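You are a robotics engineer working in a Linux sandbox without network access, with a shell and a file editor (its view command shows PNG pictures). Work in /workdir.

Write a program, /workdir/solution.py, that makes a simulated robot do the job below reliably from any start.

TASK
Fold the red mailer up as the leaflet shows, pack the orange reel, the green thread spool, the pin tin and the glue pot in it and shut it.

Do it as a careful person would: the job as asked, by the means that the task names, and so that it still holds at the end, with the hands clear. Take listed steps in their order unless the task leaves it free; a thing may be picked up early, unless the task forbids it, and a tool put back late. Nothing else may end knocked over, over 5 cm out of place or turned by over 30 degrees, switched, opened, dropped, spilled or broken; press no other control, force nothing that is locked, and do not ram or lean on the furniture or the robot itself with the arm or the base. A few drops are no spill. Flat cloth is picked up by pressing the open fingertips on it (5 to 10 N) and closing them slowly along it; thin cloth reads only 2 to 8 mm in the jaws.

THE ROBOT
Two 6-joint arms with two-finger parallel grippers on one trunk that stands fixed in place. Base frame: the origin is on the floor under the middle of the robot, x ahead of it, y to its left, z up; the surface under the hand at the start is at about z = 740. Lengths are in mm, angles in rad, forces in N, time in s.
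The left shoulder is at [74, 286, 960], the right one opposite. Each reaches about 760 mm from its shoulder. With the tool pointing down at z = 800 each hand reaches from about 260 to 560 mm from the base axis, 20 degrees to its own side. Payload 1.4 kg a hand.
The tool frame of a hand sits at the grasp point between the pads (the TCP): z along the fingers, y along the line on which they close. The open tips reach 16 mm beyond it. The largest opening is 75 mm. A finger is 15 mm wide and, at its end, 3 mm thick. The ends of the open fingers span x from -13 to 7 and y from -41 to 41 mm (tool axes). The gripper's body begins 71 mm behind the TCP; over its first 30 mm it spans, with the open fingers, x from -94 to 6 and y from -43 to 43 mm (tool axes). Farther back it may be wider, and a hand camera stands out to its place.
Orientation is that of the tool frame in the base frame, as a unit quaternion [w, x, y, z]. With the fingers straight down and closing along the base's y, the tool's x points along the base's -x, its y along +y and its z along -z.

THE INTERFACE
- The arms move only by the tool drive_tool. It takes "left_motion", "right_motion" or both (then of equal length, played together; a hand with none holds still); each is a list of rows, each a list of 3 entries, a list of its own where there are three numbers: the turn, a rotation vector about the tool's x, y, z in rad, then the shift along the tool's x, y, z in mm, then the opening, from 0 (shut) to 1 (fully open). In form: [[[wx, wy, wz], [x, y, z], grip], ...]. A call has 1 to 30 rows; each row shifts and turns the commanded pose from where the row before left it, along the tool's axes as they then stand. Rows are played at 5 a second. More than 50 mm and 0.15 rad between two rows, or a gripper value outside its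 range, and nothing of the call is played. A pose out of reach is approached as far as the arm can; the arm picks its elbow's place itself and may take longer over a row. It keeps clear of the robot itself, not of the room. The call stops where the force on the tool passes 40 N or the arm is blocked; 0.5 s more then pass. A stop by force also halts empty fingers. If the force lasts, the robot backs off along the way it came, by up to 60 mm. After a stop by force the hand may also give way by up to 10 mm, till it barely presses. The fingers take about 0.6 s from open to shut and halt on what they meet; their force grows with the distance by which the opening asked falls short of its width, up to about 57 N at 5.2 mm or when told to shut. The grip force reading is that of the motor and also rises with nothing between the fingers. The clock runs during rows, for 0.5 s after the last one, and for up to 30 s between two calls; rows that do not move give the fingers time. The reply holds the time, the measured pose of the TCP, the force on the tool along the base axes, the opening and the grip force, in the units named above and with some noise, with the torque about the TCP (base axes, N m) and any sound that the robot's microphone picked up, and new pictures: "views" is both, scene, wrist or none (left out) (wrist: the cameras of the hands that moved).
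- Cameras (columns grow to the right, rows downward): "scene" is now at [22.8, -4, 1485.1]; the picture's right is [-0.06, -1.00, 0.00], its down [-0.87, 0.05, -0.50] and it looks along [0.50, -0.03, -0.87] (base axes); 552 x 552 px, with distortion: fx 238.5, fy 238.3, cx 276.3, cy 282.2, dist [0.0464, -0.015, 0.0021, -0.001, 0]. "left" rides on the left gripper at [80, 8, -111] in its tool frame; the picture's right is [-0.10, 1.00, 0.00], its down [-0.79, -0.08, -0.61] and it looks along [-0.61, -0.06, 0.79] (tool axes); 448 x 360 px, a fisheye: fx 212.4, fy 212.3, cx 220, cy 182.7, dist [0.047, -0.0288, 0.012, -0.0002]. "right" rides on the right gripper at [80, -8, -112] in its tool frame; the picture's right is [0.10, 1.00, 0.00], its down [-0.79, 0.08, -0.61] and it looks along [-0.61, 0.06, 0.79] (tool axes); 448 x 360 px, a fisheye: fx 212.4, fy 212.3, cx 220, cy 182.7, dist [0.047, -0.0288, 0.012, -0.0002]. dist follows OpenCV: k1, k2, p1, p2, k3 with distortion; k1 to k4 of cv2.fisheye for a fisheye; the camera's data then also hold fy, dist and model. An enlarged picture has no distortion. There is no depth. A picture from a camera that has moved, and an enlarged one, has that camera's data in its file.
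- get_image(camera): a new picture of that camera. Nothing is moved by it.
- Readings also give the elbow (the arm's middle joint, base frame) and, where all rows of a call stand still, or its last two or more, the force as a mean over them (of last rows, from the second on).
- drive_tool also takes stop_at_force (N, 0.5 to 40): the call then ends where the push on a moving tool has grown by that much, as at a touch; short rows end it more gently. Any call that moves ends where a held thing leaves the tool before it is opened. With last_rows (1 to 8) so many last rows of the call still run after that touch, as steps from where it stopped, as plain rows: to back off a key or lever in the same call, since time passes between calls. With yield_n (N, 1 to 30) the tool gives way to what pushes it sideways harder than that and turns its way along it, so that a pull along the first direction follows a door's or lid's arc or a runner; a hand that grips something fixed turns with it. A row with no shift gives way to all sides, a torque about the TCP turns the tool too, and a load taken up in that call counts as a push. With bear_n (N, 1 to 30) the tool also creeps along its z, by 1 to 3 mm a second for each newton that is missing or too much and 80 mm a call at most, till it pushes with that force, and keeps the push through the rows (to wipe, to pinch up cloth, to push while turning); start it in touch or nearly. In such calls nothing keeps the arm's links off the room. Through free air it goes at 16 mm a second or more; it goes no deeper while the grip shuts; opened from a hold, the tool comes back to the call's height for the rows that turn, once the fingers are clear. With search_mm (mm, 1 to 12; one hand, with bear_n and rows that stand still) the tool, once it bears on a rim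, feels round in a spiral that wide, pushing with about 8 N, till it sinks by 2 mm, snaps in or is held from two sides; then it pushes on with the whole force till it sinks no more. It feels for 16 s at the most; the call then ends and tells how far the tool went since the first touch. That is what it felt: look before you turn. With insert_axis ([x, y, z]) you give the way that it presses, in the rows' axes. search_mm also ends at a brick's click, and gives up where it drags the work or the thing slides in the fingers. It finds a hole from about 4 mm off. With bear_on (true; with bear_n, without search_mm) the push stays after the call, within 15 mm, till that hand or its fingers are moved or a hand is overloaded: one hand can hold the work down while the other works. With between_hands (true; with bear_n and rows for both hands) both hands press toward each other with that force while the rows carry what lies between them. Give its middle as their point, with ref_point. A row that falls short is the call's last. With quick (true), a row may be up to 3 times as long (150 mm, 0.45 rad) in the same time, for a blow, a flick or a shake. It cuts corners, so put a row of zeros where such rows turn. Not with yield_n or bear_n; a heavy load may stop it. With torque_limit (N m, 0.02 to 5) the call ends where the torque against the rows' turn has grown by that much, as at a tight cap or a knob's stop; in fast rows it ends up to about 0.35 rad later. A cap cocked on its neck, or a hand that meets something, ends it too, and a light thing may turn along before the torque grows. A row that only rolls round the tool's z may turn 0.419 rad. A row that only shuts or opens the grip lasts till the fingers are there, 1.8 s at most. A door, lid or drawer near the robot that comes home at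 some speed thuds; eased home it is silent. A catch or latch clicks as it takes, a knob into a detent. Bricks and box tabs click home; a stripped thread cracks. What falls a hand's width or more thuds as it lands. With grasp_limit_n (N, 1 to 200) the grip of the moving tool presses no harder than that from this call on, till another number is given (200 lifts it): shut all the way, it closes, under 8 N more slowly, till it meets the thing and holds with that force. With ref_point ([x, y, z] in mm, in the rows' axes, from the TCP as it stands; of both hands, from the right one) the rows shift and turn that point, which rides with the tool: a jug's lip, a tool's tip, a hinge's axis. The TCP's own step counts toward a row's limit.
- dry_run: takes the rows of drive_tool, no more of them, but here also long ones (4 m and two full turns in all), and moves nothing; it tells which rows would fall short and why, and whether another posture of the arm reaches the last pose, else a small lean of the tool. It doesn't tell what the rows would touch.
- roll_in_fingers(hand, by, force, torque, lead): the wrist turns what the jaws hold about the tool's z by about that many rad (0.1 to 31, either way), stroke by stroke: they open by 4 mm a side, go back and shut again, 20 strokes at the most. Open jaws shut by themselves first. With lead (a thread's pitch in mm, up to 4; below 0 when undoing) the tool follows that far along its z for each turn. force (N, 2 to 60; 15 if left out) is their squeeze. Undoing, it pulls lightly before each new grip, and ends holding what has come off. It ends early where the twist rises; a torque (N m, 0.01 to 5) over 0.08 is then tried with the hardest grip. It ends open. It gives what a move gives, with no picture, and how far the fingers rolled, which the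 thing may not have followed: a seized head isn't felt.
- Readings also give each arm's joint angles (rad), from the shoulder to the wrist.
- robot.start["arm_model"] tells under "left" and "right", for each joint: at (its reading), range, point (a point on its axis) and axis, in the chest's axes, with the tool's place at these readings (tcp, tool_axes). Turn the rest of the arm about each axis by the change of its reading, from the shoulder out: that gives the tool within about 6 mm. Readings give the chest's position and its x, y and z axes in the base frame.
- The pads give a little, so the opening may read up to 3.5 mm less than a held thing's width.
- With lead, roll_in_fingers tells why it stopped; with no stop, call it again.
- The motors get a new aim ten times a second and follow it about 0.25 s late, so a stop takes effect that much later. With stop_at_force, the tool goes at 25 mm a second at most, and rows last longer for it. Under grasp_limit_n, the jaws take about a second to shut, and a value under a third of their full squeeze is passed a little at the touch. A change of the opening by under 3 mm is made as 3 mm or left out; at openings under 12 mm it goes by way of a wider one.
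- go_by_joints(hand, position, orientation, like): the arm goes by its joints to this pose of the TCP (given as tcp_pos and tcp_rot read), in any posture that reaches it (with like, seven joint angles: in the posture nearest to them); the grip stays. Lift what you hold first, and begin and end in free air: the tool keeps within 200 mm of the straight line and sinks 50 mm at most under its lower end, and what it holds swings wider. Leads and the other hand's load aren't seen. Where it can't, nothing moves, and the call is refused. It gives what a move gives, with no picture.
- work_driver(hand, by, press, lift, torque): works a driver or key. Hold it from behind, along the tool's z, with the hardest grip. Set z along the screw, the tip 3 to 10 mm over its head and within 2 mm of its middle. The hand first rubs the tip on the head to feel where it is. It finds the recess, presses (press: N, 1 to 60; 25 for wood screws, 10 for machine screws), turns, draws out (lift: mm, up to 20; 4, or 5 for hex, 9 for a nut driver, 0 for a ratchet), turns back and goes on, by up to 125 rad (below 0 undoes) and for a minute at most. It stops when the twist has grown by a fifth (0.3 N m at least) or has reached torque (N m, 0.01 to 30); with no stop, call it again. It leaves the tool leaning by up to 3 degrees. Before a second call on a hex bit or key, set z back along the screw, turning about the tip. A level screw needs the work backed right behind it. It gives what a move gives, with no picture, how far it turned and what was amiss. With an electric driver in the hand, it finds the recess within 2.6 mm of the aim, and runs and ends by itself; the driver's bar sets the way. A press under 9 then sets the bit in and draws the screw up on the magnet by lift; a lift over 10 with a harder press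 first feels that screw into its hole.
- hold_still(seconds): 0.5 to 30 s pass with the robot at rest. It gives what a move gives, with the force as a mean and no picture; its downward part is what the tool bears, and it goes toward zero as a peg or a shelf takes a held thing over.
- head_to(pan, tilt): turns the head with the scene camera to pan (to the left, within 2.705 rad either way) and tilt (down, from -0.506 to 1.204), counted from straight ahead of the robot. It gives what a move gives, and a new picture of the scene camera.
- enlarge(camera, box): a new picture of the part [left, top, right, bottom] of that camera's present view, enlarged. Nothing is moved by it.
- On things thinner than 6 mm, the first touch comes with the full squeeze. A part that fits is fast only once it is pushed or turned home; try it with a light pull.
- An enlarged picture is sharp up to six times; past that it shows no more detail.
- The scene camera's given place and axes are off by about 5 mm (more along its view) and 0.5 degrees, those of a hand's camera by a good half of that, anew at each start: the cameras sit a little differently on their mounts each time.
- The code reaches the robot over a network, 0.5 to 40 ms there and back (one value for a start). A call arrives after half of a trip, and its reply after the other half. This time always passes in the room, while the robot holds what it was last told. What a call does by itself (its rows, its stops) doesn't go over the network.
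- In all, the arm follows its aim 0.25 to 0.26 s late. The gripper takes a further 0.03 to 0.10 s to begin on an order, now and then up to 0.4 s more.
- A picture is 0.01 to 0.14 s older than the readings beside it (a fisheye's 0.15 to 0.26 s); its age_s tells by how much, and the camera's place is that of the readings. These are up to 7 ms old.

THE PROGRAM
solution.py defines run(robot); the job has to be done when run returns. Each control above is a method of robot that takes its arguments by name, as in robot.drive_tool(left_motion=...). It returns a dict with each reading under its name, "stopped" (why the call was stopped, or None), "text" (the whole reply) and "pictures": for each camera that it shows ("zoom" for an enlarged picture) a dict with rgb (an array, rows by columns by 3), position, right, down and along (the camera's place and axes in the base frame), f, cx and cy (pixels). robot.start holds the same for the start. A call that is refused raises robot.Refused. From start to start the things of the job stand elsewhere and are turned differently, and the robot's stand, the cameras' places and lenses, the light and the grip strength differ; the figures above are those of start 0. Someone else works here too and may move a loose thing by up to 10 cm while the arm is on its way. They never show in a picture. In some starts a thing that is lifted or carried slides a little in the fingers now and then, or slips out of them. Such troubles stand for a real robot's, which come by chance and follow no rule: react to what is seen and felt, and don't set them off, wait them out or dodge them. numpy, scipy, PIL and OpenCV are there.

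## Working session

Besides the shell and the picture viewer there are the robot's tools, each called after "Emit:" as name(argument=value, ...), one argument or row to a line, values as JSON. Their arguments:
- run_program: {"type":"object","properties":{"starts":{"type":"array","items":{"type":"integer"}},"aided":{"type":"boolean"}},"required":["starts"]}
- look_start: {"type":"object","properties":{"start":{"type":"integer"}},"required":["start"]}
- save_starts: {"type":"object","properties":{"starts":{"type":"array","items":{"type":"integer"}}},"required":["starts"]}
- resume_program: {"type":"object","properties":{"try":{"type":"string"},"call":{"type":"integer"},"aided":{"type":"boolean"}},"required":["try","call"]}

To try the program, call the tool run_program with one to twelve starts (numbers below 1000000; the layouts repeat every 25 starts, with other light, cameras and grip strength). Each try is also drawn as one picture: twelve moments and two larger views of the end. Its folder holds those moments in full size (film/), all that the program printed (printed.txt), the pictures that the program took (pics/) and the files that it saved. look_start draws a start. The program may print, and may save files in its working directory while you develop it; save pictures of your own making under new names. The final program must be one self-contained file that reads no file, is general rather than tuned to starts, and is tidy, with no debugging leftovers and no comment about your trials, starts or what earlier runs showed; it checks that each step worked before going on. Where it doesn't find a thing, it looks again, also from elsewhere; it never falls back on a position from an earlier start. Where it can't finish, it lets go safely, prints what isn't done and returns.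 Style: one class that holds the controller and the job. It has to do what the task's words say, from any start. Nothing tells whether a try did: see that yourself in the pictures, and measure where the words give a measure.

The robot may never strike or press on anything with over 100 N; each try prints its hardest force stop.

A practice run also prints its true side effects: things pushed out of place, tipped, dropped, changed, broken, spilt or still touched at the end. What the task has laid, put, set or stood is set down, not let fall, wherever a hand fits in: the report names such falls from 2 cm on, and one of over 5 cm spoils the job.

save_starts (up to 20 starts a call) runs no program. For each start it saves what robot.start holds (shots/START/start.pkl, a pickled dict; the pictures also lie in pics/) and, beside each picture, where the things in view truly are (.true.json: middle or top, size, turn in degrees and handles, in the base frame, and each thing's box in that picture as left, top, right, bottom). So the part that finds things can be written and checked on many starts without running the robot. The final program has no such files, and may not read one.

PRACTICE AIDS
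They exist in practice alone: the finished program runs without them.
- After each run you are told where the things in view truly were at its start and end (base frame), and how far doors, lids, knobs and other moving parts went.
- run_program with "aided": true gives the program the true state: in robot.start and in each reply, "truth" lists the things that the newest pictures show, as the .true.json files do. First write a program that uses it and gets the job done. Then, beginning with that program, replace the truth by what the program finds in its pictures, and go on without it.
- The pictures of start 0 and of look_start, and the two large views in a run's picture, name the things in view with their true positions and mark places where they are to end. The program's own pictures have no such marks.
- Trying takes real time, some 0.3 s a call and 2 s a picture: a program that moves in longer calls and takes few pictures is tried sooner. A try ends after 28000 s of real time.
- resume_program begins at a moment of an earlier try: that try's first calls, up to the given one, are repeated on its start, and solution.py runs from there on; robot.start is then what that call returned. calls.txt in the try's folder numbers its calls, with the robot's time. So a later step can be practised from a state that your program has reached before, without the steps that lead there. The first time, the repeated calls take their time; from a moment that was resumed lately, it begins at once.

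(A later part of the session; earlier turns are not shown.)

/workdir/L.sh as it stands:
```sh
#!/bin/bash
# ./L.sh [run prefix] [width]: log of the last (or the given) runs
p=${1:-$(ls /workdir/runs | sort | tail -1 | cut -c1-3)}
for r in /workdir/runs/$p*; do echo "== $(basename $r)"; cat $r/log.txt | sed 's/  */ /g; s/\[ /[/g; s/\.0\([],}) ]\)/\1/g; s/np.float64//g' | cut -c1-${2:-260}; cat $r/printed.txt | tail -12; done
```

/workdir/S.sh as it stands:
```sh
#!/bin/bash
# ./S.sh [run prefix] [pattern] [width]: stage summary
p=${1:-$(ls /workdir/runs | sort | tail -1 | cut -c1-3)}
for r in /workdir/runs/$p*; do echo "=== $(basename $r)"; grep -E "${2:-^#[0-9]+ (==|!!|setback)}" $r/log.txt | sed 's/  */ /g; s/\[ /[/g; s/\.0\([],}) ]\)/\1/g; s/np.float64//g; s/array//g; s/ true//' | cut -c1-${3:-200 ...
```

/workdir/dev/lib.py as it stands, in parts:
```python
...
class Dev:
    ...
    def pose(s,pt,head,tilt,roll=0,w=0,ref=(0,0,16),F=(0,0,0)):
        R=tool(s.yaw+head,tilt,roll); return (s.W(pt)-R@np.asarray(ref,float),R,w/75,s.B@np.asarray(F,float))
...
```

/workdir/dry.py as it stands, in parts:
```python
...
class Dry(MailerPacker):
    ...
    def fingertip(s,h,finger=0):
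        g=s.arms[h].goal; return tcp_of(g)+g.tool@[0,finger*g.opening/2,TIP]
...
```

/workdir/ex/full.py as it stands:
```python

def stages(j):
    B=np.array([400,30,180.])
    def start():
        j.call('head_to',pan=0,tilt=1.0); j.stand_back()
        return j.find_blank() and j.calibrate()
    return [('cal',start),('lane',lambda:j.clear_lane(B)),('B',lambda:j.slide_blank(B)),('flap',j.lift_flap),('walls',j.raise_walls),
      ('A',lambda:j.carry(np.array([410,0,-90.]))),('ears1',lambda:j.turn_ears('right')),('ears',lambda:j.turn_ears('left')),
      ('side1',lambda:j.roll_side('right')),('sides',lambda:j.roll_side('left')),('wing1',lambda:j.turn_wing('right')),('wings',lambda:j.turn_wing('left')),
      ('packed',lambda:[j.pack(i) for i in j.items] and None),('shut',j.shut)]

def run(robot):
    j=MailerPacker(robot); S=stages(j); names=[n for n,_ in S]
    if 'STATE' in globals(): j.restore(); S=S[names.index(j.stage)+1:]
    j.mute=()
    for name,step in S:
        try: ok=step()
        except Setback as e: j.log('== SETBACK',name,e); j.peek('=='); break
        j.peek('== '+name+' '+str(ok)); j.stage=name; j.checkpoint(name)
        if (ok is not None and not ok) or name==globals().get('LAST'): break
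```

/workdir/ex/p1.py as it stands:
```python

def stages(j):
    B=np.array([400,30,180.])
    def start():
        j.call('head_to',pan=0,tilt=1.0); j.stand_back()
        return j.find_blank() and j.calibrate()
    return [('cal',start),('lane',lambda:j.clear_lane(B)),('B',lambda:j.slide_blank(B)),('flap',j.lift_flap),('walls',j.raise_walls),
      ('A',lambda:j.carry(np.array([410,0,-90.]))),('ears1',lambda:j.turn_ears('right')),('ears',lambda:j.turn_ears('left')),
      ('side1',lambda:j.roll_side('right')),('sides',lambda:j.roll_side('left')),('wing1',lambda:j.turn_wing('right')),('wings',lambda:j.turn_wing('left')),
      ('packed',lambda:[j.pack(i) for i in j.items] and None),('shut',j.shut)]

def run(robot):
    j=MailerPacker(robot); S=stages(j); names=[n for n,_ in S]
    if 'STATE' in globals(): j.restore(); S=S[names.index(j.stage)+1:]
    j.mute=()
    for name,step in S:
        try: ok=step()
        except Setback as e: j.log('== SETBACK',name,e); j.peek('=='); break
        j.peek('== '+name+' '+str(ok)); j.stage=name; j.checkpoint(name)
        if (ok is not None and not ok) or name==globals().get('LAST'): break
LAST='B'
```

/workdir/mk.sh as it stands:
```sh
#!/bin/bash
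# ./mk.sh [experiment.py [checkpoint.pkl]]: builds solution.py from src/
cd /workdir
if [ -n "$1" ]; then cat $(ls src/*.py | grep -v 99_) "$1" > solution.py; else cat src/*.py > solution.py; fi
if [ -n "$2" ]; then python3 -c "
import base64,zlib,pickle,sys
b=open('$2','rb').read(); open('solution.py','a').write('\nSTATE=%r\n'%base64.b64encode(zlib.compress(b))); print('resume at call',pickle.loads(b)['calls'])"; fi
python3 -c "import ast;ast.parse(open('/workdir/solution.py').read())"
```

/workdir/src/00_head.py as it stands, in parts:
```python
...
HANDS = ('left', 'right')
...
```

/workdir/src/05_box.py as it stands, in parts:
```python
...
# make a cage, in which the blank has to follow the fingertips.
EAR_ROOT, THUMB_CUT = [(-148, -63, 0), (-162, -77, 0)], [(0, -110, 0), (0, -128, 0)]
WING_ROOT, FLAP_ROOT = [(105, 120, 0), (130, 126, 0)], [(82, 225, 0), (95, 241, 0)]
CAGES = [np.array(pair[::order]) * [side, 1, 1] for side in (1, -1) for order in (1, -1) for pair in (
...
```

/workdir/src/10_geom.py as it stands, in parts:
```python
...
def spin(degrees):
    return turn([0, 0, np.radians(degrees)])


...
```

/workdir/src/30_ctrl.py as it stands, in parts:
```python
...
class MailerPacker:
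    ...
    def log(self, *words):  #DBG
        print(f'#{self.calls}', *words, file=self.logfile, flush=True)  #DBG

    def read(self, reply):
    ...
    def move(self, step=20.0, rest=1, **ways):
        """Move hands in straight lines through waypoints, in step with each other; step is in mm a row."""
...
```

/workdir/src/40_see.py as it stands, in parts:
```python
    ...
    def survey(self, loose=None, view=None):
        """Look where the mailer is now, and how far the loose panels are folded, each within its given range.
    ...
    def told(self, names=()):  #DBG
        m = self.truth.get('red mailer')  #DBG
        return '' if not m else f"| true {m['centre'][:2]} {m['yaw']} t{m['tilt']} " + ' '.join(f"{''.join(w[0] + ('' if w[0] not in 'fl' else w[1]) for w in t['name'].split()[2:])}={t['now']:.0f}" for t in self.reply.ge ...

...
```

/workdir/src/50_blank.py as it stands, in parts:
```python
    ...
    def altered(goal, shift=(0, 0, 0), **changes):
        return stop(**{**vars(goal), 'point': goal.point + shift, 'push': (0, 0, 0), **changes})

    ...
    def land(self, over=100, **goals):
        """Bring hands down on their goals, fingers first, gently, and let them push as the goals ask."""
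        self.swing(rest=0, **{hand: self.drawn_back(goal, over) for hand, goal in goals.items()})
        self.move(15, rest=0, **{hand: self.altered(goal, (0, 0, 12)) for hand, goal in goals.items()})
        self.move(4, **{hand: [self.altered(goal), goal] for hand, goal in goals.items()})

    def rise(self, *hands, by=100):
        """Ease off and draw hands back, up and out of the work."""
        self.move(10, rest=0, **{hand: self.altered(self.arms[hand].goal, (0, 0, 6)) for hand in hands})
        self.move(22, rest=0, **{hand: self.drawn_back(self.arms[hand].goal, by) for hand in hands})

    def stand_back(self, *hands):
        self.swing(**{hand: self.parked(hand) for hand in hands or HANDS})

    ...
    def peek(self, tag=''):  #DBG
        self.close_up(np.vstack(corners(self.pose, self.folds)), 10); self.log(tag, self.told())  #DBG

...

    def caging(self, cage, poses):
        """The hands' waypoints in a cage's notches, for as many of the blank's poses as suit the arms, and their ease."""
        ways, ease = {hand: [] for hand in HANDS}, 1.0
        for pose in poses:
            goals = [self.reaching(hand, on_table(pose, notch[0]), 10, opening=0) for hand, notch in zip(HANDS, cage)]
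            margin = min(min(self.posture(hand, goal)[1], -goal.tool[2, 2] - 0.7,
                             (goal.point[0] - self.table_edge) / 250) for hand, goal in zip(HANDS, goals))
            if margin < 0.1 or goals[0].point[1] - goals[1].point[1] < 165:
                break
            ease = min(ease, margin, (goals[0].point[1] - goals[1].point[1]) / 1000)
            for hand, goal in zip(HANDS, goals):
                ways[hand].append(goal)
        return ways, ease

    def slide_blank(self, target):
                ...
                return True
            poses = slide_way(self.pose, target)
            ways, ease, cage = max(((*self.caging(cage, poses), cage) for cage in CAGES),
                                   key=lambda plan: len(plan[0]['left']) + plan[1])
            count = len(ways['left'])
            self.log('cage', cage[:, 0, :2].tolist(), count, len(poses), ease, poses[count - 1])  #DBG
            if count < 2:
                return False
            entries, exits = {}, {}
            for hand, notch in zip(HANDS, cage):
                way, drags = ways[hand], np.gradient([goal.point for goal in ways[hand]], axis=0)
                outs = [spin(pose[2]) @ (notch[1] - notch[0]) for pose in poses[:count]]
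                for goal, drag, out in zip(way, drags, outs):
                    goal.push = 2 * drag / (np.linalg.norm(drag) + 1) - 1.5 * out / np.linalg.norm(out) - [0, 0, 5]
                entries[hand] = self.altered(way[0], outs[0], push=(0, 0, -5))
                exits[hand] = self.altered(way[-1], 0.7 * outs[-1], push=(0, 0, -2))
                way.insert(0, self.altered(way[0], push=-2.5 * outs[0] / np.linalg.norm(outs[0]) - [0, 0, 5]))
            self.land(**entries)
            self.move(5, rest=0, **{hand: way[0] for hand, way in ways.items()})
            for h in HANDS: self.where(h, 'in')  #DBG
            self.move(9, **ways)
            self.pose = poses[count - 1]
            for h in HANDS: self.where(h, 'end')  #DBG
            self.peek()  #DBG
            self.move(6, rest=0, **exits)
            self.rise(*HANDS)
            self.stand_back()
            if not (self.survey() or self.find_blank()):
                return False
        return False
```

Emit:
resume_program(
  try="067_start17",
  call=105,
  aided=true,
)

```text
start 17: the program ran to its end; ended at 302 s after 79 calls; force stops 0; side effects: none; picture: runs/071_start17/film.png
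truly, at the start (base frame, mm): red mailer middle [452.0, -166.0, 741.0], turned -95.0 degrees; orange reel middle [600.0, 36.0, 748.0], turned -41.0 degrees; red mailer inside top [456.0, -166.0, 743.0], turned -95.0 degrees; green thread spool middle [654.0, 167.0, 753.0], turned -153.0 degrees; pin tin middle [576.0, -361.0, 748.0], turned -97.0 degrees; glue pot middle [476.0, -450.0, 753.0], turned -54.0 degrees; red mailer right inner wall middle [437.0, -353.0, 741.0], turned to 0.0 degrees (shut 90.0, open 0.0); red mailer right front ear middle [358.0, -273.0, 741.0], turned to -0.0 degrees (shut 90.0, open 0.0); red mailer right wall top middle [439.0, -321.0, 741.0], turned to 0.0 degrees (shut 90.0, open 0.0); red mailer right outer wall middle [442.0, -288.0, 741.0], turned to -0.0 degrees (shut 90.0, open 0.0)
truly, at the end (base frame, mm): red mailer middle [371.0, 23.0, 742.0], turned -174.0 degrees; orange reel middle [514.0, 365.0, 748.0], turned 50.0 degrees; red mailer inside top [372.0, 19.0, 743.0], turned -174.0 degrees; green thread spool middle [410.0, 343.0, 753.0], turned -67.0 degrees; pin tin middle [386.0, -503.0, 748.0], turned -87.0 degrees; glue pot middle [476.0, -450.0, 753.0], turned -54.0 degrees; red mailer tuck flap middle [399.0, -227.0, 742.0], turned to 0.1 degrees (shut 90.0, open 0.0); red mailer right lid wing middle [287.0, -159.0, 742.0], turned to 0.0 degrees (shut 90.0, open 0.0); red mailer lid middle [390.0, -147.0, 742.0], turned to -0.0 degrees (shut 90.0, open 0.0)
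truly, parts that move: red mailer right inner wall turns from 90 (shut) to 0 (open) degrees: 0 at the start, 0 to 0 on the way, 0 at the end; red mailer right front ear turns from 90 (shut) to 0 (open) degrees: -0 at the start, -0 to -0 on the way, 0 at the end; red mailer right wall top turns from 90 (shut) to 0 (open) degrees: 0 at the start, 0 to 0 on the way, 0 at the end; red mailer right outer wall turns from 90 (shut) to 0 (open) degrees: -0 at the start, -0 to -0 on the way, -0 at the end; red mailer right back ear turns from 90 (shut) to 0 (open) degrees: 0 at the start, 0 to 0 on the way, 0 at the end; red mailer front wall turns from 90 (shut) to 0 (open) degrees: 0 at the start, 0 to 0.1 on the way, 0.1 at the end; red mailer right lid wing turns from 90 (shut) to 0 (open) degrees: 0 at the start, 0 to 0 on the way, 0 at the end; red mailer left front ear turns from 90 (shut) to 0 (open) degrees: -0 at the start, -0 to 0.5 on the way, 0.5 at the end
```

```bash
cd /workdir && ./L.sh
```

```text
== 071_start17
#105 cage [[-148, -63], [82, 225]] 12 12 0.16602540378443875 [400. 30. -180.]
#106 !! margin ['left', 'right'] -0.03
#107 !! margin ['left', 'right'] -0.03
#109 in l [-157.4 -77.1 -0.4] e [-9.4 -14.1 -0.4] F [-8.2 -8.4 7.4] w 0 dq [-2 -48 25 99 -10 -3]
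#109 in r [89. 234.4 1.4] e [7. 9.4 1.4] F [0.4 15.6 1.7] w 0 dq [-28 -5 -48 -100 27 -23]
#111 end l [-108.1 -69. -3.3] e [39.9 -6. -3.3] F [16.2 -6.7 8. ] w 0 dq [-2 -66 50 117 -6 0]
#111 end r [95.6 243.2 1.7] e [13.6 18.2 1.7] F [-5. 3.1 5.7] w 0 dq [-22 2 -22 105 76 -25]
#112 | true [365, 17] -173 t0 
#114 !! margin ['left', 'right'] -0.05
#115 !! margin ['left', 'right'] -0.01
#117 survey [372.3 22.5 -173.9] {} 236 0.99 | true [371, 23] -174 t0 
#117 cage [[0, -110], [-105, 120]] 2 2 0.21754006943869694 [400. 30. -180.]
#121 in l [2.8 -119.7 0.9] e [2.8 -9.7 0.9] F [4.8 -8.1 7.7] w 0 dq [-19 -37 17 50 39 -29]
#121 in r [-121.2 120.6 0.4] e [-16.2 0.6 0.4] F [-11.7 -3. 1.3] w 0 dq [-23 -2 -47 -85 12 -25]
#122 end l [40.9 -115.2 -0.4] e [40.9 -5.2 -0.4] F [13.9 -1.7 9.5] w 0 dq [25 -41 44 149 -53 11]
#122 end r [-109.1 115.4 -0.1] e [-4.1 -4.6 -0.1] F [9.5 2.4 5.6] w 0.0
#123 | true [371, 23] -174 t0 
#128 survey [372.3 22.5 -173.9] {} 236 0.99 | true [371, 23] -174 t0 
#128 cage [[0, -110], [-105, 120]] 2 2 0.2175306213817927 [400. 30. -180.]
#132 in l [2.8 -119.2 0.6] e [2.8 -9.2 0.6] F [5.1 -8.4 8.3] w 0 dq [-19 -34 13 53 36 -31]
#132 in r [-119.9 118.4 0.9] e [-14.9 -1.6 0.9] F [-12. -2. 2.6] w 0 dq [-17 -9 -35 -94 15 -22]
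#133 end l [40.6 -114.6 -0.3] e [40.6 -4.6 -0.3] F [12.8 -1.5 8.6] w 0 dq [27 -39 40 152 -52 11]
#133 end r [-107.3 114.4 -0.4] e [-2.3 -5.6 -0.4] F [10.5 2.9 5.8] w 0.0
#134 | true [371, 23] -174 t0 
#139 survey [372.3 22.4 -173.9] {} 235 0.99 | true [371, 23] -174 t0 
#139 cage [[0, -110], [-105, 120]] 2 2 0.21751922501901635 [400. 30. -180.]
#143 in l [1.3 -120.2 0.6] e [1.3 -10.2 0.6] F [4.6 -7.9 9.1] w 0 dq [-19 -35 15 48 46 -29]
#143 in r [-120.7 118.8 0.7] e [-15.7 -1.2 0.7] F [-13.2 -2.4 2.4] w 0 dq [-19 -8 -37 -94 13 -24]
#144 end l [39.2 -116.2 -0.4] e [39.2 -6.2 -0.4] F [12.8 -1.3 9.9] w 0 dq [22 -36 35 156 -50 9]
#144 end r [-108.6 114.2 -0.4] e [-3.6 -5.8 -0.4] F [9.8 1.2 5.9] w 0.0
#145 | true [371, 23] -174 t0 
#150 survey [372.3 22.5 -173.9] {} 236 0.99 | true [371, 23] -174 t0 
#150 cage [[0, -110], [-105, 120]] 2 2 0.21754022829214337 [400. 30. -180.]
#154 in l [1.6 -119.7 0.9] e [1.6 -9.7 0.9] F [4.7 -7.7 7.9] w 0 dq [-19 -37 17 46 43 -29]
#154 in r [-118.7 118.8 0.4] e [-13.7 -1.2 0.4] F [-11.7 -1.4 2.2] w 0 dq [-17 -9 -33 -92 15 -22]
#155 end l [39.4 -114.9 -0.7] e [39.4 -4.9 -0.7] F [13.2 -1.7 9.7] w 0 dq [24 -34 33 156 -53 9]
#155 end r [-107.3 114.2 0.1] e [-2.3 -5.8 0.1] F [10.3 2.5 5.8] w 0.0
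#156 | true [371, 23] -174 t0 
#161 survey [372.4 22.4 -173.9] {} 235 0.99 | true [371, 23] -174 t0 
#161 cage [[0, -110], [-105, 120]] 2 2 0.21752823286154432 [400. 30. -180.]
#165 in l [2.4 -120.4 0.9] e [2.4 -10.4 0.9] F [4.6 -7.8 8.9] w 0 dq [-21 -37 17 50 39 -31]
#165 in r [-119.6 119. 0.2] e [-14.6 -1. 0.2] F [-12.3 -1.7 2.1] w 0 dq [-19 -15 -21 -106 13 -20]
#166 end l [40.5 -115.7 -0.5] e [40.5 -5.7 -0.5] F [13.1 -1. 9.8] w 0 dq [24 -34 33 161 -52 9]
#166 end r [-107.7 114.2 0.1] e [-2.7 -5.8 0.1] F [9.5 1.5 5.8] w 0.0
#167 | true [371, 23] -174 t0 
#172 survey [372.3 22.4 -173.9] {} 235 0.99 | true [371, 23] -174 t0 
#172 cage [[0, -110], [-105, 120]] 2 2 0.2175247059978595 [400. 30. -180.]
#176 in l [0.5 -119.9 0.8] e [0.5 -9.9 0.8] F [3.3 -6.3 7.9] w 0 dq [-21 -29 3 60 43 -31]
#176 in r [-119.3 118.7 0.9] e [-14.3 -1.3 0.9] F [-12.5 -1.2 3.3] w 0 dq [-17 -17 -20 -105 15 -24]
#177 end l [38.9 -115.7 -0.4] e [38.9 -5.7 -0.4] F [13.1 -1.9 9.8] w 0 dq [22 -36 35 154 -52 7]
#177 end r [-107.4 114.3 0.3] e [-2.4 -5.7 0.3] F [10.6 1.3 5.6] w 0.0
#178 | true [371, 23] -174 t0 
#183 survey [372.3 22.4 -173.9] {} 235 0.99 | true [371, 23] -174 t0 
#184 == B False | true [371, 23] -174 t0 
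```

```bash
cd /workdir && python3 - <<'EOF'
p='src/05_box.py'; s=open(p).read()
s=s.replace("[(-148, -63, 0), (-162, -77, 0)], [(0, -110, 0), (0, -128, 0)]","[(-147, -62, 0), (-157, -72, 0)], [(0, -109, 0), (0, -124, 0)]")
s=s.replace("[(105, 120, 0), (130, 126, 0)], [(82, 225, 0), (95, 241, 0)]","[(103, 119, 0), (121, 125, 0)], [(81, 224, 0), (91, 235, 0)]")
open(p,'w').write(s)
p='src/50_blank.py'; s=open(p).read()
i=s.index("            entries, exits = {}, {}"); k=s.index("            self.rise(*HANDS)\n            self.stand_back()\n            if not (self.survey()")
s=s[:i]+'''            self.land(**{hand: self.altered(ways[hand][0], spin(poses[0][2]) @ (notch[1] - notch[0]), push=(0, 0, -3))
                         for hand, notch in zip(HANDS, cage)})
            self.rub(**{hand: way + 2 * way[-1:] for hand, way in ways.items()})
            self.pose = poses[count - 1]
            self.peek()  #DBG
            self.move(6, rest=0, **{hand: self.altered(ways[hand][-1], spin(self.pose[2]) @ (notch[1] - notch[0]))
                                    for hand, notch in zip(HANDS, cage)})
'''+s[k:]
s=s.replace("    def caging(",'''    def rub(self, press=3.0, **ways):
        """Slide fingertips over the table through goals, aiming further each time by what they fell short."""
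        leads = {hand: np.zeros(3) for hand in ways}
        for goals in zip(*ways.values()):
            aims = {}
            for hand, goal in zip(ways, goals):
                way = (goal.point - self.fingertip(hand, goal.finger)) * [1, 1, 0]
                aims[hand] = self.altered(goal, leads[hand], push=0.8 * press * way / (np.linalg.norm(way) + 3) - [0, 0, press])
            self.move(10, **aims)
            for hand, goal in zip(ways, goals):
                lead = leads[hand] + 0.6 * (goal.point - self.fingertip(hand, goal.finger)) * [1, 1, 0]
                leads[hand] = lead / max(1, np.linalg.norm(lead) / 30)
            self.log('rub', *[f"{self.fingertip(h) - g.point} {leads[h][:2]} F{self.arms[h].force}" for h, g in zip(ways, goals)], self.told())  #DBG

    def caging(''')
open(p,'w').write(s)
EOF
./mk.sh ex/p1.py runs/067_start17/ck_lane.pkl
```

```text
resume at call 105
```

Emit:
resume_program(
  try="067_start17",
  call=105,
  aided=true,
)

```text
start 17: the program ran to its end; ended at 183 s after 24 calls; force stops 0; side effects: none; picture: runs/072_start17/film.png
truly, at the start (base frame, mm): red mailer middle [452.0, -166.0, 741.0], turned -95.0 degrees; orange reel middle [600.0, 36.0, 748.0], turned -41.0 degrees; red mailer inside top [456.0, -166.0, 743.0], turned -95.0 degrees; green thread spool middle [654.0, 167.0, 753.0], turned -153.0 degrees; pin tin middle [576.0, -361.0, 748.0], turned -97.0 degrees; glue pot middle [476.0, -450.0, 753.0], turned -54.0 degrees; red mailer right inner wall middle [437.0, -353.0, 741.0], turned to 0.0 degrees (shut 90.0, open 0.0); red mailer right front ear middle [358.0, -273.0, 741.0], turned to -0.0 degrees (shut 90.0, open 0.0); red mailer right wall top middle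 [439.0, -321.0, 741.0], turned to 0.0 degrees (shut 90.0, open 0.0); red mailer right outer wall middle [442.0, -288.0, 741.0], turned to -0.0 degrees (shut 90.0, open 0.0)
truly, at the end (base frame, mm): red mailer middle [398.0, 29.0, 742.0], turned -178.0 degrees; orange reel middle [514.0, 365.0, 748.0], turned 50.0 degrees; red mailer inside top [398.0, 25.0, 743.0], turned -178.0 degrees; green thread spool middle [410.0, 343.0, 753.0], turned -67.0 degrees; pin tin middle [386.0, -503.0, 748.0], turned -87.0 degrees; glue pot middle [476.0, -450.0, 753.0], turned -54.0 degrees; red mailer tuck flap middle [408.0, -222.0, 742.0], turned to 0.0 degrees (shut 90.0, open 0.0); red mailer right lid wing middle [301.0, -146.0, 742.0], turned to 0.0 degrees (shut 90.0, open 0.0); red mailer lid middle [405.0, -141.0, 742.0], turned to -0.0 degrees (shut 90.0, open 0.0)
truly, parts that move: red mailer right inner wall turns from 90 (shut) to 0 (open) degrees: 0 at the start, 0 to 0 on the way, 0 at the end; red mailer right front ear turns from 90 (shut) to 0 (open) degrees: -0 at the start, -0 to -0 on the way, -0 at the end; red mailer right wall top turns from 90 (shut) to 0 (open) degrees: 0 at the start, 0 to 0 on the way, 0 at the end; red mailer right outer wall turns from 90 (shut) to 0 (open) degrees: -0 at the start, -0 to -0 on the way, -0 at the end; red mailer right back ear turns from 90 (shut) to 0 (open) degrees: 0 at the start, 0 to 0 on the way, 0 at the end; red mailer front wall turns from 90 (shut) to 0 (open) degrees: 0 at the start, 0 to 0.1 on the way, 0 at the end; red mailer right lid wing turns from 90 (shut) to 0 (open) degrees: 0 at the start, 0 to 0.1 on the way, 0 at the end; red mailer left front ear turns from 90 (shut) to 0 (open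) degrees: -0 at the start, -0 to 0.5 on the way, 0 at the end
```

```bash
cd /workdir && ./L.sh | head -50
```

```text
== 072_start17
#105 cage [[-147, -62], [81, 224]] 12 12 0.16602540378443875 [400. 30. -180.]
#109 rub [-9.5 7.3 -0.3] [5.7 -4.4] F[-9.3 9.3 6. ] [5. -3.8 1.8] [-3. 2.3] F[15.2 -2.2 1.8] | true [452, -166] -95 t0 
#110 rub [4.6 4.9 0.4] [2.9 -7.3] F[5.1 -5.8 1.9] [5.2 -4.7 1.5] [-6.1 5.1] F[10.4 -1.4 1.6] | true [450, -142] -103 t0 
#111 rub [-2.9 -4.4 0.1] [4.7 -4.7] F[4.4 -7.9 1.8] [0.5 -9. 1.4] [-6.4 10.5] F[14.1 -0.9 2.2] | true [437, -132] -110 t0 
#112 rub [9.9 13. 0.1] [-1.3 -12.4] F[-3.4 2.6 -0.2] [-7.7 -1.4 0.3] [-1.8 11.4] F[9.1 -0.4 0.4] | true [434, -93] -121 t0 
#113 rub [1.6 4.3 -0.8] [-2.2 -15. ] F[-7. 5. 4.6] [-2.7 -2. -0.3] [-0.2 12.6] F[7.3 -2. 0.9] | true [427, -82] -126 t0 
#114 rub [-3.1 3. -1.2] [-0.4 -16.8] F[-10.4 5.3 4.6] [-2.4 -3.2 0.8] [1.3 14.5] F[9.3 -3.2 1.6] | true [420, -67] -133 t0 
#115 rub [-0.4 2.1 -1.3] [-0.1 -18.1] F[-11.7 6. 4.6] [-2.9 -3.4 0.5] [3.1 16.5] F[9. -3.5 2.3] | true [417, -50] -140 t0 
#116 rub [6. -0.2 -1.6] [-3.7 -17.9] F[-10.6 6. 4.5] [-11.9 -0.9 1.1] [10.2 17.1] F[7. -3.1 3.2] | true [414, -30] -150 t0 
#117 rub [2.5 0.7 -1.3] [-5.2 -18.3] F[-9.9 5.1 4.2] [-5.2 -0.6 0.7] [13.3 17.4] F[6.8 -4.6 2.1] | true [411, -16] -156 t0 
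#118 rub [-1.2 -0.7 -1.8] [-4.5 -17.9] F[-12. 7.3 4.1] [-6. -1.4 1.1] [16.9 18.3] F[5.3 -3.7 3.6] | true [402, -1] -163 t0 
#119 rub [-3.5 0.5 -1.3] [-2.4 -18.2] F[-14.1 8.1 3.6] [-3.7 -2.9 1.3] [19.2 20. ] F[5.7 -2.5 4.4] | true [398, 13] -170 t0 
#120 rub [-0. 3.2 -1.9] [-2.4 -20.1] F[-14.4 9.6 3.1] [3.2 -4.5 1.5] [17.3 22.7] F[3.6 -2.2 3.5] | true [398, 27] -176 t0 
#121 rub [0.3 2. -2. ] [-2.6 -21.4] F[-8.9 8.3 4.3] [1.9 -4.2 1.5] [16.1 25.2] F[5.4 -5.1 4.9] | true [398, 27] -177 t0 
#122 rub [-0. 2.7 -2.2] [-2.6 -23. ] F[-12.1 10.9 3.4] [1.2 -3.4 1.2] [14.8 26.1] F[4.5 -4.7 3.8] | true [398, 28] -177 t0 
#123 | true [398, 28] -177 t0 
#125 !! margin ['left', 'right'] -0.04
#126 !! margin ['left', 'right'] -0.0
#128 survey [398.8 29. -177.8] {} 248 1 | true [398, 29] -178 t0 
#129 == B True | true [398, 29] -178 t0 
```

```bash
cd /workdir && sed -i 's/\[(-147, -62, 0), (-157, -72, 0)\]/[(-148, -63, 0), (-157, -72, 0)]/; s/\[(81, 224, 0), (91, 235, 0)\]/[(83, 227, 0), (91, 236, 0)]/' src/05_box.py && sed -i "/self.log('rub'/d" src/50_blank.py && ./mk.sh ex/full.py
```

```text
(no output)
```

Emit:
run_program(
  starts=[0,18],
  aided=true,
)

```text
start 0: the program ran to its end; ended at 473 s after 255 calls; force stops 0; side effects: none; picture: runs/073_start0/film.png
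truly, at the start (base frame, mm): red mailer middle [451.0, -97.0, 741.0], turned -70.0 degrees; orange reel middle [391.0, 200.0, 748.0], turned 45.0 degrees; red mailer inside top [455.0, -96.0, 743.0], turned -70.0 degrees; green thread spool middle [435.0, 292.0, 753.0], turned -106.0 degrees; pin tin middle [441.0, -368.0, 748.0], turned -40.0 degrees; glue pot middle [523.0, -369.0, 753.0], turned 74.0 degrees; red mailer front wall middle [370.0, -126.0, 741.0], turned to 0.0 degrees (shut 90.0, open 0.0); red mailer right front ear middle [410.0, -234.0, 741.0], turned to -0.0 degrees (shut 90.0, open 0.0); red mailer left front ear middle [332.0, -18.0, 741.0], turned to -0.0 degrees (shut 90.0, open 0.0); red mailer left inner wall middle [387.0, 80.0, 741.0], turned to 0.0 degrees (shut 90.0, open 0.0); red mailer left wall top middle [398.0, 50.0, 741.0], turned to 0.0 degrees (shut 90.0, open 0.0); red mailer right outer wall middle [493.0, -213.0, 741.0], turned to -0.0 degrees (shut 90.0, open 0.0); red mailer left outer wall middle [409.0, 19.0, 741.0], turned to -0.0 degrees (shut 90.0, open 0.0); red mailer right wall top middle [504.0, -243.0, 741.0], turned to 0.0 degrees (shut 90.0, open 0.0); red mailer right inner wall middle [515.0, -274.0, 741.0], turned to 0.0 degrees (shut 90.0, open 0.0); red mailer back wall middle [532.0, -68.0, 741.0], turned to -0.0 degrees (shut 90.0, open 0.0)
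truly, at the end (base frame, mm): red mailer middle [404.0, 39.0, 742.0], turned 179.0 degrees; orange reel middle [512.0, 351.0, 748.0], turned 130.0 degrees; red mailer inside top [404.0, 35.0, 743.0], turned 179.0 degrees; green thread spool middle [409.0, 343.0, 753.0], turned -15.0 degrees; pin tin middle [485.0, -404.0, 748.0], turned -90.0 degrees; glue pot middle [387.0, -453.0, 753.0], turned -22.0 degrees; red mailer tuck flap middle [398.0, -212.0, 742.0], turned to 1.9 degrees (shut 90.0, open 0.0); leaflet middle [646.0, 404.0, 873.0], turned -89.0 degrees; red mailer right front ear middle [291.0, 127.0, 743.0], turned to 0.0 degrees (shut 90.0, open 0.0); red mailer right lid wing middle [296.0, -130.0, 742.0], turned to 0.1 degrees (shut 90.0, open 0.0)
truly, parts that move: red mailer front wall turns from 90 (shut) to 0 (open) degrees: 0 at the start, 0 to 12.2 on the way, 3.2 at the end; red mailer right front ear turns from 90 (shut) to 0 (open) degrees: -0 at the start, -0 to 0.1 on the way, 0 at the end; red mailer left front ear turns from 90 (shut) to 0 (open) degrees: -0 at the start, -0 to 0.1 on the way, 0.1 at the end; red mailer left inner wall turns from 90 (shut) to 0 (open) degrees: 0 at the start, 0 to 0.1 on the way, 0 at the end; red mailer left wall top turns from 90 (shut) to 0 (open) degrees: 0 at the start, -0.1 to 0 on the way, -0.1 at the end; red mailer right outer wall turns from 90 (shut) to 0 (open) degrees: -0 at the start, -0 to 0.1 on the way, 0 at the end; red mailer left outer wall turns from 90 (shut) to 0 (open) degrees: -0 at the start, -0 to -0 on the way, 0 at the end; red mailer right wall top turns from 90 (shut) to 0 (open) degrees: 0 at the start, 0 to 0.2 on the way, 0.1 at the end

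start 18: the program ran to its end; ended at 544 s after 303 calls; force stops 0; side effects: kit box is still touched; picture: runs/073_start18/film.png
truly, at the start (base frame, mm): red mailer middle [498.0, -161.0, 741.0], turned 66.0 degrees; orange reel middle [488.0, 201.0, 748.0], turned -167.0 degrees; red mailer inside top [495.0, -159.0, 743.0], turned 66.0 degrees; green thread spool middle [523.0, 111.0, 753.0], turned -72.0 degrees; pin tin middle [413.0, -429.0, 748.0], turned 74.0 degrees; glue pot middle [701.0, -281.0, 753.0], turned -92.0 degrees; red mailer left lid wing middle [300.0, -185.0, 741.0], turned to 0.0 degrees (shut 90.0, open 0.0); red mailer left back ear middle [374.0, -231.0, 741.0], turned to 0.0 degrees (shut 90.0, open 0.0); red mailer left wall top middle [434.0, -303.0, 741.0], turned to 0.0 degrees (shut 90.0, open 0.0); red mailer left inner wall middle [421.0, -332.0, 741.0], turned to 0.0 degrees (shut 90.0, open 0.0); red mailer left outer wall middle [448.0, -273.0, 741.0], turned to -0.0 degrees (shut 90.0, open 0.0); red mailer lid middle [343.0, -91.0, 741.0], turned to -0.0 degrees (shut 90.0, open 0.0); red mailer back wall middle [420.0, -125.0, 741.0], turned to -0.0 degrees (shut 90.0, open 0.0); red mailer tuck flap middle [269.0, -58.0, 741.0], turned to -0.0 degrees (shut 90.0, open 0.0); red mailer left front ear middle [528.0, -300.0, 741.0], turned to -0.0 degrees (shut 90.0, open 0.0); red mailer right lid wing middle [385.0, 4.0, 741.0], turned to 0.0 degrees (shut 90.0, open 0.0)
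truly, at the end (base frame, mm): red mailer middle [428.0, 18.0, 741.0], turned -74.0 degrees; orange reel middle [411.0, 354.0, 748.0], turned -82.0 degrees; red mailer inside top [432.0, 19.0, 743.0], turned -74.0 degrees; green thread spool middle [519.0, 341.0, 753.0], turned 15.0 degrees; pin tin middle [413.0, -429.0, 748.0], turned 74.0 degrees; glue pot middle [520.0, -435.0, 753.0], turned 177.0 degrees; red mailer back wall middle [487.0, 35.0, 771.0], turned to 81.5 degrees (shut 90.0, open 0.0); red mailer front wall middle [375.0, 3.0, 771.0], turned to 91.5 degrees (shut 90.0, open 0.0); red mailer right back ear middle [488.0, -59.0, 773.0], turned to 87.0 degrees (shut 90.0, open 0.0); red mailer right outer wall middle [462.0, -100.0, 741.0], turned to 0.0 degrees (shut 90.0, open 0.0); red mailer right front ear middle [407.0, -107.0, 770.0], turned to 1.4 degrees (shut 90.0, open 0.0); red mailer lid middle [499.0, 39.0, 854.0], turned to -0.3 degrees (shut 90.0, open 0.0); red mailer left front ear middle [333.0, 108.0, 770.0], turned to -25.8 degrees (shut 90.0, open 0.0); red mailer right wall top middle [471.0, -131.0, 742.0], turned to 1.1 degrees (shut 90.0, open 0.0); red mailer left inner wall middle [376.0, 199.0, 742.0], turned to -0.1 degrees (shut 90.0, open 0.0); red mailer left back ear middle [438.0, 116.0, 773.0], turned to 87.7 degrees (shut 90.0, open 0.0)
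truly, parts that move: red mailer left lid wing turns from 90 (shut) to 0 (open) degrees: 0 at the start, 0 to 0.4 on the way, 0.1 at the end; red mailer left back ear turns from 90 (shut) to 0 (open) degrees: 0 at the start, -73.8 to 167.4 on the way, 87.7 at the end; red mailer left wall top turns from 90 (shut) to 0 (open) degrees: 0 at the start, 0 to 0.1 on the way, -0 at the end; red mailer left inner wall turns from 90 (shut) to 0 (open) degrees: 0 at the start, -0.1 to 0 on the way, -0.1 at the end; red mailer left outer wall turns from 90 (shut) to 0 (open) degrees: -0 at the start, -0 to 1 on the way, 0.2 at the end; red mailer lid turns from 90 (shut) to 0 (open) degrees: -0 at the start, -12.5 to 12.2 on the way, -0.3 at the end; red mailer back wall turns from 90 (shut) to 0 (open) degrees: -0 at the start, -0 to 161.6 on the way, 81.5 at the end; red mailer tuck flap turns from 90 (shut) to 0 (open) degrees: -0 at the start, -0 to 43.6 on the way, 14.8 at the end
```

```bash
cd /workdir && ./S.sh
```

```text
=== 073_start0
#46 == cal True | [451, -97] -70 t0 
#118 == lane None | [451, -97] -70 t0 
#119 !! margin ['left', 'right'] -0.01
#120 !! margin ['left', 'right'] -0.0
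#134 !! margin ['left', 'right'] -0.18
#135 !! margin ['left', 'right'] -0.14
#160 == B True | [399, 29] 178 t0 
#178 == flap None | [400, 29] 178 t0 tfl=2
#218 == walls None | [404, 39] 179 t0 tfl=2
#255 == A False | [404, 39] 179 t0 tfl=2
=== 073_start18
#47 == cal True | [498, -161] 66 t0 
#104 == lane None | [498, -161] 66 t0 
#118 !! margin ['left', 'right'] -0.05
#119 !! margin ['left', 'right'] -0.06
#144 == B True | [406, 26] 179 t0 
#162 == flap None | [406, 26] 179 t0 tfl=18
#214 == walls None | [411, 21] -180 t0 
#234 == A True | [410, 1] -90 t0 lefre=-26
#240 !! margin ['right'] -0.02
#241 !! margin ['right'] -0.07
#279 == ears1 None | [427, 18] -74 t0 lefre=-26 lebe=-36
#301 !! margin ['left'] -0.0
#302 !! left hand out of reach, approached as far as the arm can: row 6 (row 6: the arm would meet the robot's body; short by 4 mm and 0 rad)
#302 == SETBACK ears a hand fell short of its way
#303 == | [428, 18] -74 t0 bw=82 frw=92 rbe=87 lefre=-26 lebe=88
```

```bash
cd /workdir && ./L.sh 073_start0 200 | sed -n '/== lane/,/== walls/p'; ./L.sh 073_start18 200 | sed -n '/== B/,$p'
```

```text
#118 == lane None | true [451, -97] -70 t0 
#118 cage [[-148, -63], [103, 119]] 15 15 0.1257099643966355 [400. 30. -180.]
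#119 !! margin ['left', 'right'] -0.01
#120 !! margin ['left', 'right'] -0.0
#134 !! margin ['left', 'right'] -0.18
#135 !! margin ['left', 'right'] -0.14
#139 | true [399, -25] -163 t0 
#144 survey [397.4 -25.3 -162.9] {} 252 1 | true [397, -26] -163 t0 
#144 cage [[0, -109], [103, 119]] 4 4 0.22800000000000006 [400. 30. -180.]
#154 | true [399, 29] 178 t0 
#159 survey [400.2 29.6 178.2] {} 250 1 | true [399, 29] 178 t0 
#160 == B True | true [399, 29] 178 t0 
#170 pry 11 51.1| true [400, 29] 178 t0 tfl=13 r [2.2 275.4 11.7] e [2.2 0.5 -0.9] F [1.6 17.2 -3.9] w 25.2
#171 pry 120 40.5| true [400, 29] 178 t0 tfl=2 r [11. 205.1 37.1] e [11. -66.5 14.6] F [-0.1 -0.1 -3.4] w 23.8 dq [3 25 23 5 29 -13]
#177 survey [400.3 29.1 178.2] {'flap': 4} 248 1 | true [400, 29] 178 t0 tfl=2
#178 == flap None | true [400, 29] 178 t0 tfl=2
#188 pry 13 55.1| true [400, 29] 178 t0 frw=12 l [20.1 -110.2 14.3] e [-4.9 1.5 0.5] F [0.6 -15.9 -4.2] w 25.2
#189 pry 105 46.6| true [400, 29] 178 t0 frw=4 l [18.9 -44.2 47. ] e [-6.1 63.1 20.3] F [-0.3 1.1 -3.3] w 24.1 dq [3 36 1 32 40 -22]
#194 pressed l [28.5 -22. 3.4] e [3.5 -6.2 -20.2] F [4.4 -2.2 9.8] w 0 dq [2 -41 0 35 -70 11]
#195 | true [400, 30] 178 t0 frw=3
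#198 crush 178| true [400, 30] 178 t0 frw=3 l [26.7 -13.3 3.6] e [1.7 -4.4 -4.3] F [1.2 -1.3 3.7] w 0.0
#199 alone l [28.3 -18.5 3.9] e [3.3 -4.1 -16.8] F [-1.7 0.7 6.1] w 0 dq [13 -43 -23 16 -33 9]
#200 | true [400, 30] 178 t0 frw=3
#211 | true [400, 31] 179 t0 frw=3
#212 crush 178| true [404, 38] 179 t0 frw=3 r [6.8 29.6 3.1] e [6.8 20.8 -4.7] F [7.9 7.8 12. ] w 0 dq [-19 -74 17 59 -38 -16]
#217 survey [404.8 39.4 178.4] {'back': 0, 'front': 6, ('front ear', 1): -2, ('front ear', -1): -2, ('back ear', 1): 1, ('back ear', -1): 0} 247 1 | true [404, 39] 179 t0 tfl=2
#218 == walls None | true [404, 39] 179 t0 tfl=2
#144 == B True | true [406, 26] 179 t0 
#154 pry 12 49.7| true [406, 26] 179 t0 tfl=14 r [-0.1 273.8 12.2] e [-0.1 -1.1 -0.4] F [-0.4 16.5 -4.3] w 25.7
#155 pry 27 49.5| true [406, 26] 179 t0 tfl=27 r [-0.8 269.4 24.2] e [-0.8 -1.9 0.9] F [0.9 15. -2.1] w 25.3
#156 pry 43 50.3| true [406, 26] 179 t0 tfl=44 r [-1.1 261.8 36.5] e [-1.1 -2.5 2. ] F [0.6 11.1 1.1] w 25.0
#161 survey [407.3 25.8 178.7] {'flap': 20} 184 0.98 | true [406, 26] 179 t0 tfl=18
#162 == flap None | true [406, 26] 179 t0 tfl=18
#172 pry 11 55.3| true [406, 27] 179 t0 frw=11 l [22.9 -110.8 12.7] e [-2.1 1. -1.1] F [-0.2 -15.8 -4.9] w 25.3
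#173 pry 21 55.6| true [406, 27] 179 t0 frw=20 l [22.4 -108.5 21.5] e [-2.6 -0.5 -3.6] F [0.8 -15.7 -5.1] w 25.2
#174 pry 29 56.5| true [406, 27] 179 t0 frw=28 l [22.3 -105.8 29.6] e [-2.7 -2.2 -3.6] F [-0.8 -14.4 -1.7] w 25.2
#175 pry 39 56.7| true [406, 27] 179 t0 frw=38 l [22.5 -100.3 38. ] e [-2.5 -2. -2. ] F [-0.7 -13.1 0.4] w 25.0
#176 pry 50 57.2| true [406, 27] 179 t0 frw=50 l [22.5 -92.9 46.1] e [-2.5 -1.9 -0.6] F [-0.4 -11.4 1.3] w 24.8
#180 pressed l [26.7 -22.2 27. ] e [1.7 -6.3 3.4] F [6. -6.7 14.8] w 0.0
#181 | true [406, 27] 179 t0 frw=146 rfre=-24 lefre=-24
#184 crush 155| true [409, 13] 178 t0 frw=149 rfre=-29 lefre=-29 l [22.6 -7.6 24.9] e [-2.4 1.2 17. ] F [2.4 -2.6 8.7] w 0 dq [-20 -24 -5 -27 -188 40]
#185 crush 156| true [409, 13] 178 t0 frw=149 rfre=-30 lefre=-30 l [22.9 -7. 24. ] e [-2.1 1.9 16.2] F [0.8 -3.9 10.6] w 0 dq [-16 -38 -10 -28 -207 47]
#186 crush 156| true [409, 13] 178 t0 frw=150 rfre=-32 lefre=-32 l [22.9 -7.4 23.4] e [-2.1 1.5 15.6] F [2. -2.6 12.4] w 0 dq [-16 -50 -15 -31 -232 54]
#187 crush 158| true [409, 13] 178 t0 frw=151 rfre=-36 lefre=-36 l [22.9 -7.2 22.4] e [-2.1 1.7 14.5] F [1.7 -1.9 15.8] w 0 dq [-14 -61 -19 -36 -254 62]
#188 crush 159| true [409, 13] 178 t0 frw=152 rfre=-41 lefre=-41 l [23.1 -6.7 21.3] e [-1.9 2.1 13.4] F [1.4 -1.3 16.4] w 0 dq [-11 -73 -24 -41 -276 67]
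#189 crush 161| true [409, 13] 178 t0 frw=154 rfre=-48 lefre=-48 l [23. -6.4 19.2] e [-2. 2.4 11.3] F [0.3 -1.1 18.8] w 0 dq [-7 -90 -31 -49 -305 77]
#190 alone l [24.2 -11.6 18.6] e [-0.8 2.9 -2.1] F [-1.3 1.3 9. ] w 0.0
#191 | true [409, 13] 178 t0 frw=154 rfre=-54 lefre=-54
#202 | true [411, 18] -180 t0 bw=140 li=4 frw=92 tfl=14 rbe=-9 lebe=-9
#203 crush 144| true [411, 18] -180 t0 bw=148 li=4 frw=92 tfl=14 rbe=-23 lebe=-23 r [-2.2 14.8 32. ] e [-2.2 6. 24.2] F [7.8 9.9 19.3] w 0 dq [-28 -106 -16 73 -116 -5]
#204 crush 146| true [411, 18] -180 t0 bw=150 li=3 frw=92 tfl=14 rbe=-30 lebe=-30 r [-2.6 13.9 31.1] e [-2.6 5.1 23.2] F [6.1 8.1 19.7] w 0 dq [-27 -111 -28 68 -134 3]
#205 crush 148| true [411, 18] -180 t0 bw=151 frw=91 tfl=14 rbe=-36 lebe=-36 r [-2.3 13.3 29.2] e [-2.3 4.5 21.3] F [4.6 7. 20.5] w 0 dq [-25 -117 -34 58 -151 8]
#206 crush 151| true [411, 18] -180 t0 bw=154 li=-4 frw=91 tfl=14 rbe=-45 lebe=-45 r [-2. 12.6 26.5] e [-2. 3.8 18.7] F [2.5 6.5 21.2] w 0 dq [-23 -122 -39 45 -168 16]
#207 crush 156| true [411, 18] -180 t0 bw=158 li=-6 frw=77 tfl=15 rbe=-60 lebe=-60 r [-1.7 11.1 21.9] e [-1.7 2.2 14.1] F [3.2 5.4 20.9] w 0 dq [-20 -121 -45 27 -186 23]
#208 crush 160| true [411, 19] -180 t0 bw=162 li=-12 frw=77 tfl=15 rbe=-74 lebe=-74 r [-2.2 10.5 18.8] e [-2.2 1.7 10.9] F [1.8 3.3 23. ] w 0 dq [-18 -130 -54 10 -209 32]
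#213 survey [411.6 20.4 -179.1] {'back': 94, 'front': 80, ('front ear', 1): -27, ('front ear', -1): -25, ('back ear', 1): 1, ('back ear', -1): -36} 327 0.92 | true [411, 21] -180 t0 
#214 == walls None | true [411, 21] -180 t0 
#217 gripped l [0.5 -54.4 29.1] e [0.5 2.1 -0.9] F [0.1 -1.5 5.3] w 2.0
#218 | true [411, 15] -179 t0 frw=89 bw=93 lefre=-26 rfre=-26 lebe=-36
#223 survey [412.9 -1.4 -110.2] {'back': 90} 255 0.9 | true [411, -1] -110 t0 lefre=-26
#227 gripped l [1. -56.3 27.4] e [1. 0.2 -2.6] F [-1. 1.9 4.4] w 2.0
#228 | true [413, -1] -110 t0 frw=90 rfre=-26 bw=90 lefre=-26 rbe=-36
#233 survey [411.4 0.3 -90.1] {'back': 89} 266 0.93 | true [410, 1] -90 t0 lefre=-26
#234 == A True | true [410, 1] -90 t0 lefre=-26
#239 hold l [-32.4 2.5 0.9] e [-2.4 -7.5 -2.1] F [0.8 -2.3 26.7] w 0.0
#240 survey [411.8 0.1 -90.1] {} 219 0.91 | true [410, 0] -90 t0 frw=89 bw=89 lefre=-26 lebe=-36 rfre=-26
#240 !! margin ['right'] -0.02
#241 !! margin ['right'] -0.07
#254 ear r [56. 45.1 19.4] e [-1. 7. 4.6] F [2.9 -6. 3.3] w 0.0
#255 | true [411, 0] -90 t0 rbe=167 frw=89 bw=80 lefre=-26 rfre=-26 lebe=-36
#256 left| true [411, 0] -90 t0 frw=89 bw=80 lefre=-26 lebe=-36 rbe=87 r [217.2 38. 78.3] e [-0.8 4.1 -1.7] F [-3.1 -7.1 1.9] w 0.0
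#270 ear r [57.4 -41.9 11. ] e [9.7 -0.9 -8.9] F [6.1 4.6 -4.3] w 0 dq [-33 40 -13 21 17 2]
#271 | true [434, 20] -74 t0 frw=101 rfre=11 bw=81 lefre=-26 lebe=-36 rbe=87
#272 left| true [434, 20] -74 t0 frw=92 bw=81 lefre=-26 lebe=-36 rbe=87 r [216.9 -30.8 80.6] e [-1.1 3.1 0.6] F [-4.3 -5.6 1.4] w 0.0
#278 survey [429. 17.6 -74.1] {} 224 0.93 | true [427, 18] -74 t0 lefre=-26 lebe=-36
#279 == ears1 None | true [427, 18] -74 t0 lefre=-26 lebe=-36
#284 hold r [33.1 4.5 1.9] e [3.1 -5.5 -1.1] F [-0.3 -1.9 23.3] w 0.0
#285 survey [429.5 17.8 -74.1] {} 180 0.95 | true [428, 18] -74 t0 bw=81 frw=92 rbe=87
#299 ear l [-55.6 45.7 20.3] e [2.1 8.7 5.3] F [-2.8 -2.9 4. ] w 0 dq [-3 -16 14 -16 -19 -12]
#300 | true [428, 18] -74 t0 lebe=167 bw=82 frw=92 rbe=87 lefre=-26
#301 left| true [428, 18] -74 t0 bw=82 frw=92 rbe=87 lebe=88 l [-217.7 40.5 80.4] e [0.3 6.6 0.4] F [3.1 -5.7 2.4] w 0.0
#301 !! margin ['left'] -0.0
#302 !! left hand out of reach, approached as far as the arm can: row 6 (row 6: the arm would meet the robot's body; short by 4 mm and 0 rad)
#302 == SETBACK ears a hand fell short of its way
#303 == | true [428, 18] -74 t0 bw=82 frw=92 rbe=87 lefre=-26 lebe=88
```

```bash
cd /workdir && ls runs/073_start18/pics | tail -30 | tr '\n' ' '; cat mont.py; sed -n '255,272p' runs/073_start18/calls.txt | cut -c1-200
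```

```text
249_zoom.json 249_zoom.png 250_zoom.json 250_zoom.png 254_zoom.json 254_zoom.png 260_zoom.json 260_zoom.png 265_zoom.json 265_zoom.png 271_zoom.json 271_zoom.png 272_zoom.json 272_zoom.png 279_zoom.json 279_zoom.png 295_zoom.json 295_zoom.png 312_zoom.json 312_zoom.png 319_zoom.json 319_zoom.png 320_zoom.json 320_zoom.png 327_zoom.json 327_zoom.png 343_zoom.json 343_zoom.png 346_zoom.json 346_zoom.png import sys,glob,os
from PIL import Image,ImageDraw
# usage: mont.py run pattern[,pattern] cols size
run=sorted(glob.glob('/workdir/runs/*'))[-1] if sys.argv[1]=='last' else sorted(glob.glob('/workdir/runs/'+sys.argv[1]+'*'))[-1]
fs=sorted(sum([glob.glob(run+'/pics/'+p+'.png')+glob.glob(run+'/'+p+'.png') for p in sys.argv[2].split(',')],[]))
cols=int(sys.argv[3]); S=int(sys.argv[4])
if len(sys.argv)>5: fs=eval('fs['+sys.argv[5]+']')
ims=[Image.open(f).convert('RGB') for f in fs]
H=max(int(m.size[1]*S/m.size[0]) for m in ims)
W=Image.new('RGB',(S*cols,H*((len(fs)+cols-1)//cols)))
for i,(f,m) in enumerate(zip(fs,ims)):
    m=m.resize((S,int(m.size[1]*S/m.size[0])),Image.LANCZOS).point(lambda v:int(255*(v/255)**0.7))
    ImageDraw.Draw(m).text((3,3),os.path.basename(f)[:-4],fill=(0,255,255))
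    W.paste(m,((i%cols)*S,(i//cols)*H))
W.save('/workdir/pics/m1.png'); print(run,len(fs),W.size)
255 453.6 s enlarge
256 459.0 s drive_tool
257 461.0 s drive_tool
258 463.6 s drive_tool
259 465.6 s drive_tool
260 467.1 s drive_tool
261 468.7 s drive_tool
262 470.4 s drive_tool
263 472.0 s drive_tool
264 473.5 s drive_tool
265 475.1 s drive_tool
266 476.8 s drive_tool
267 478.2 s drive_tool
268 479.5 s drive_tool
269 480.7 s drive_tool
270 481.8 s drive_tool
271 481.9 s enlarge
272 487.4 s drive_tool
```

```bash
cd /workdir && python3 mont.py 073_start18 '265_zoom,279_zoom,295_zoom,312_zoom,319_zoom,343_zoom' 3 520
```

```text
/workdir/runs/073_start18 6 (1560, 1040)
```

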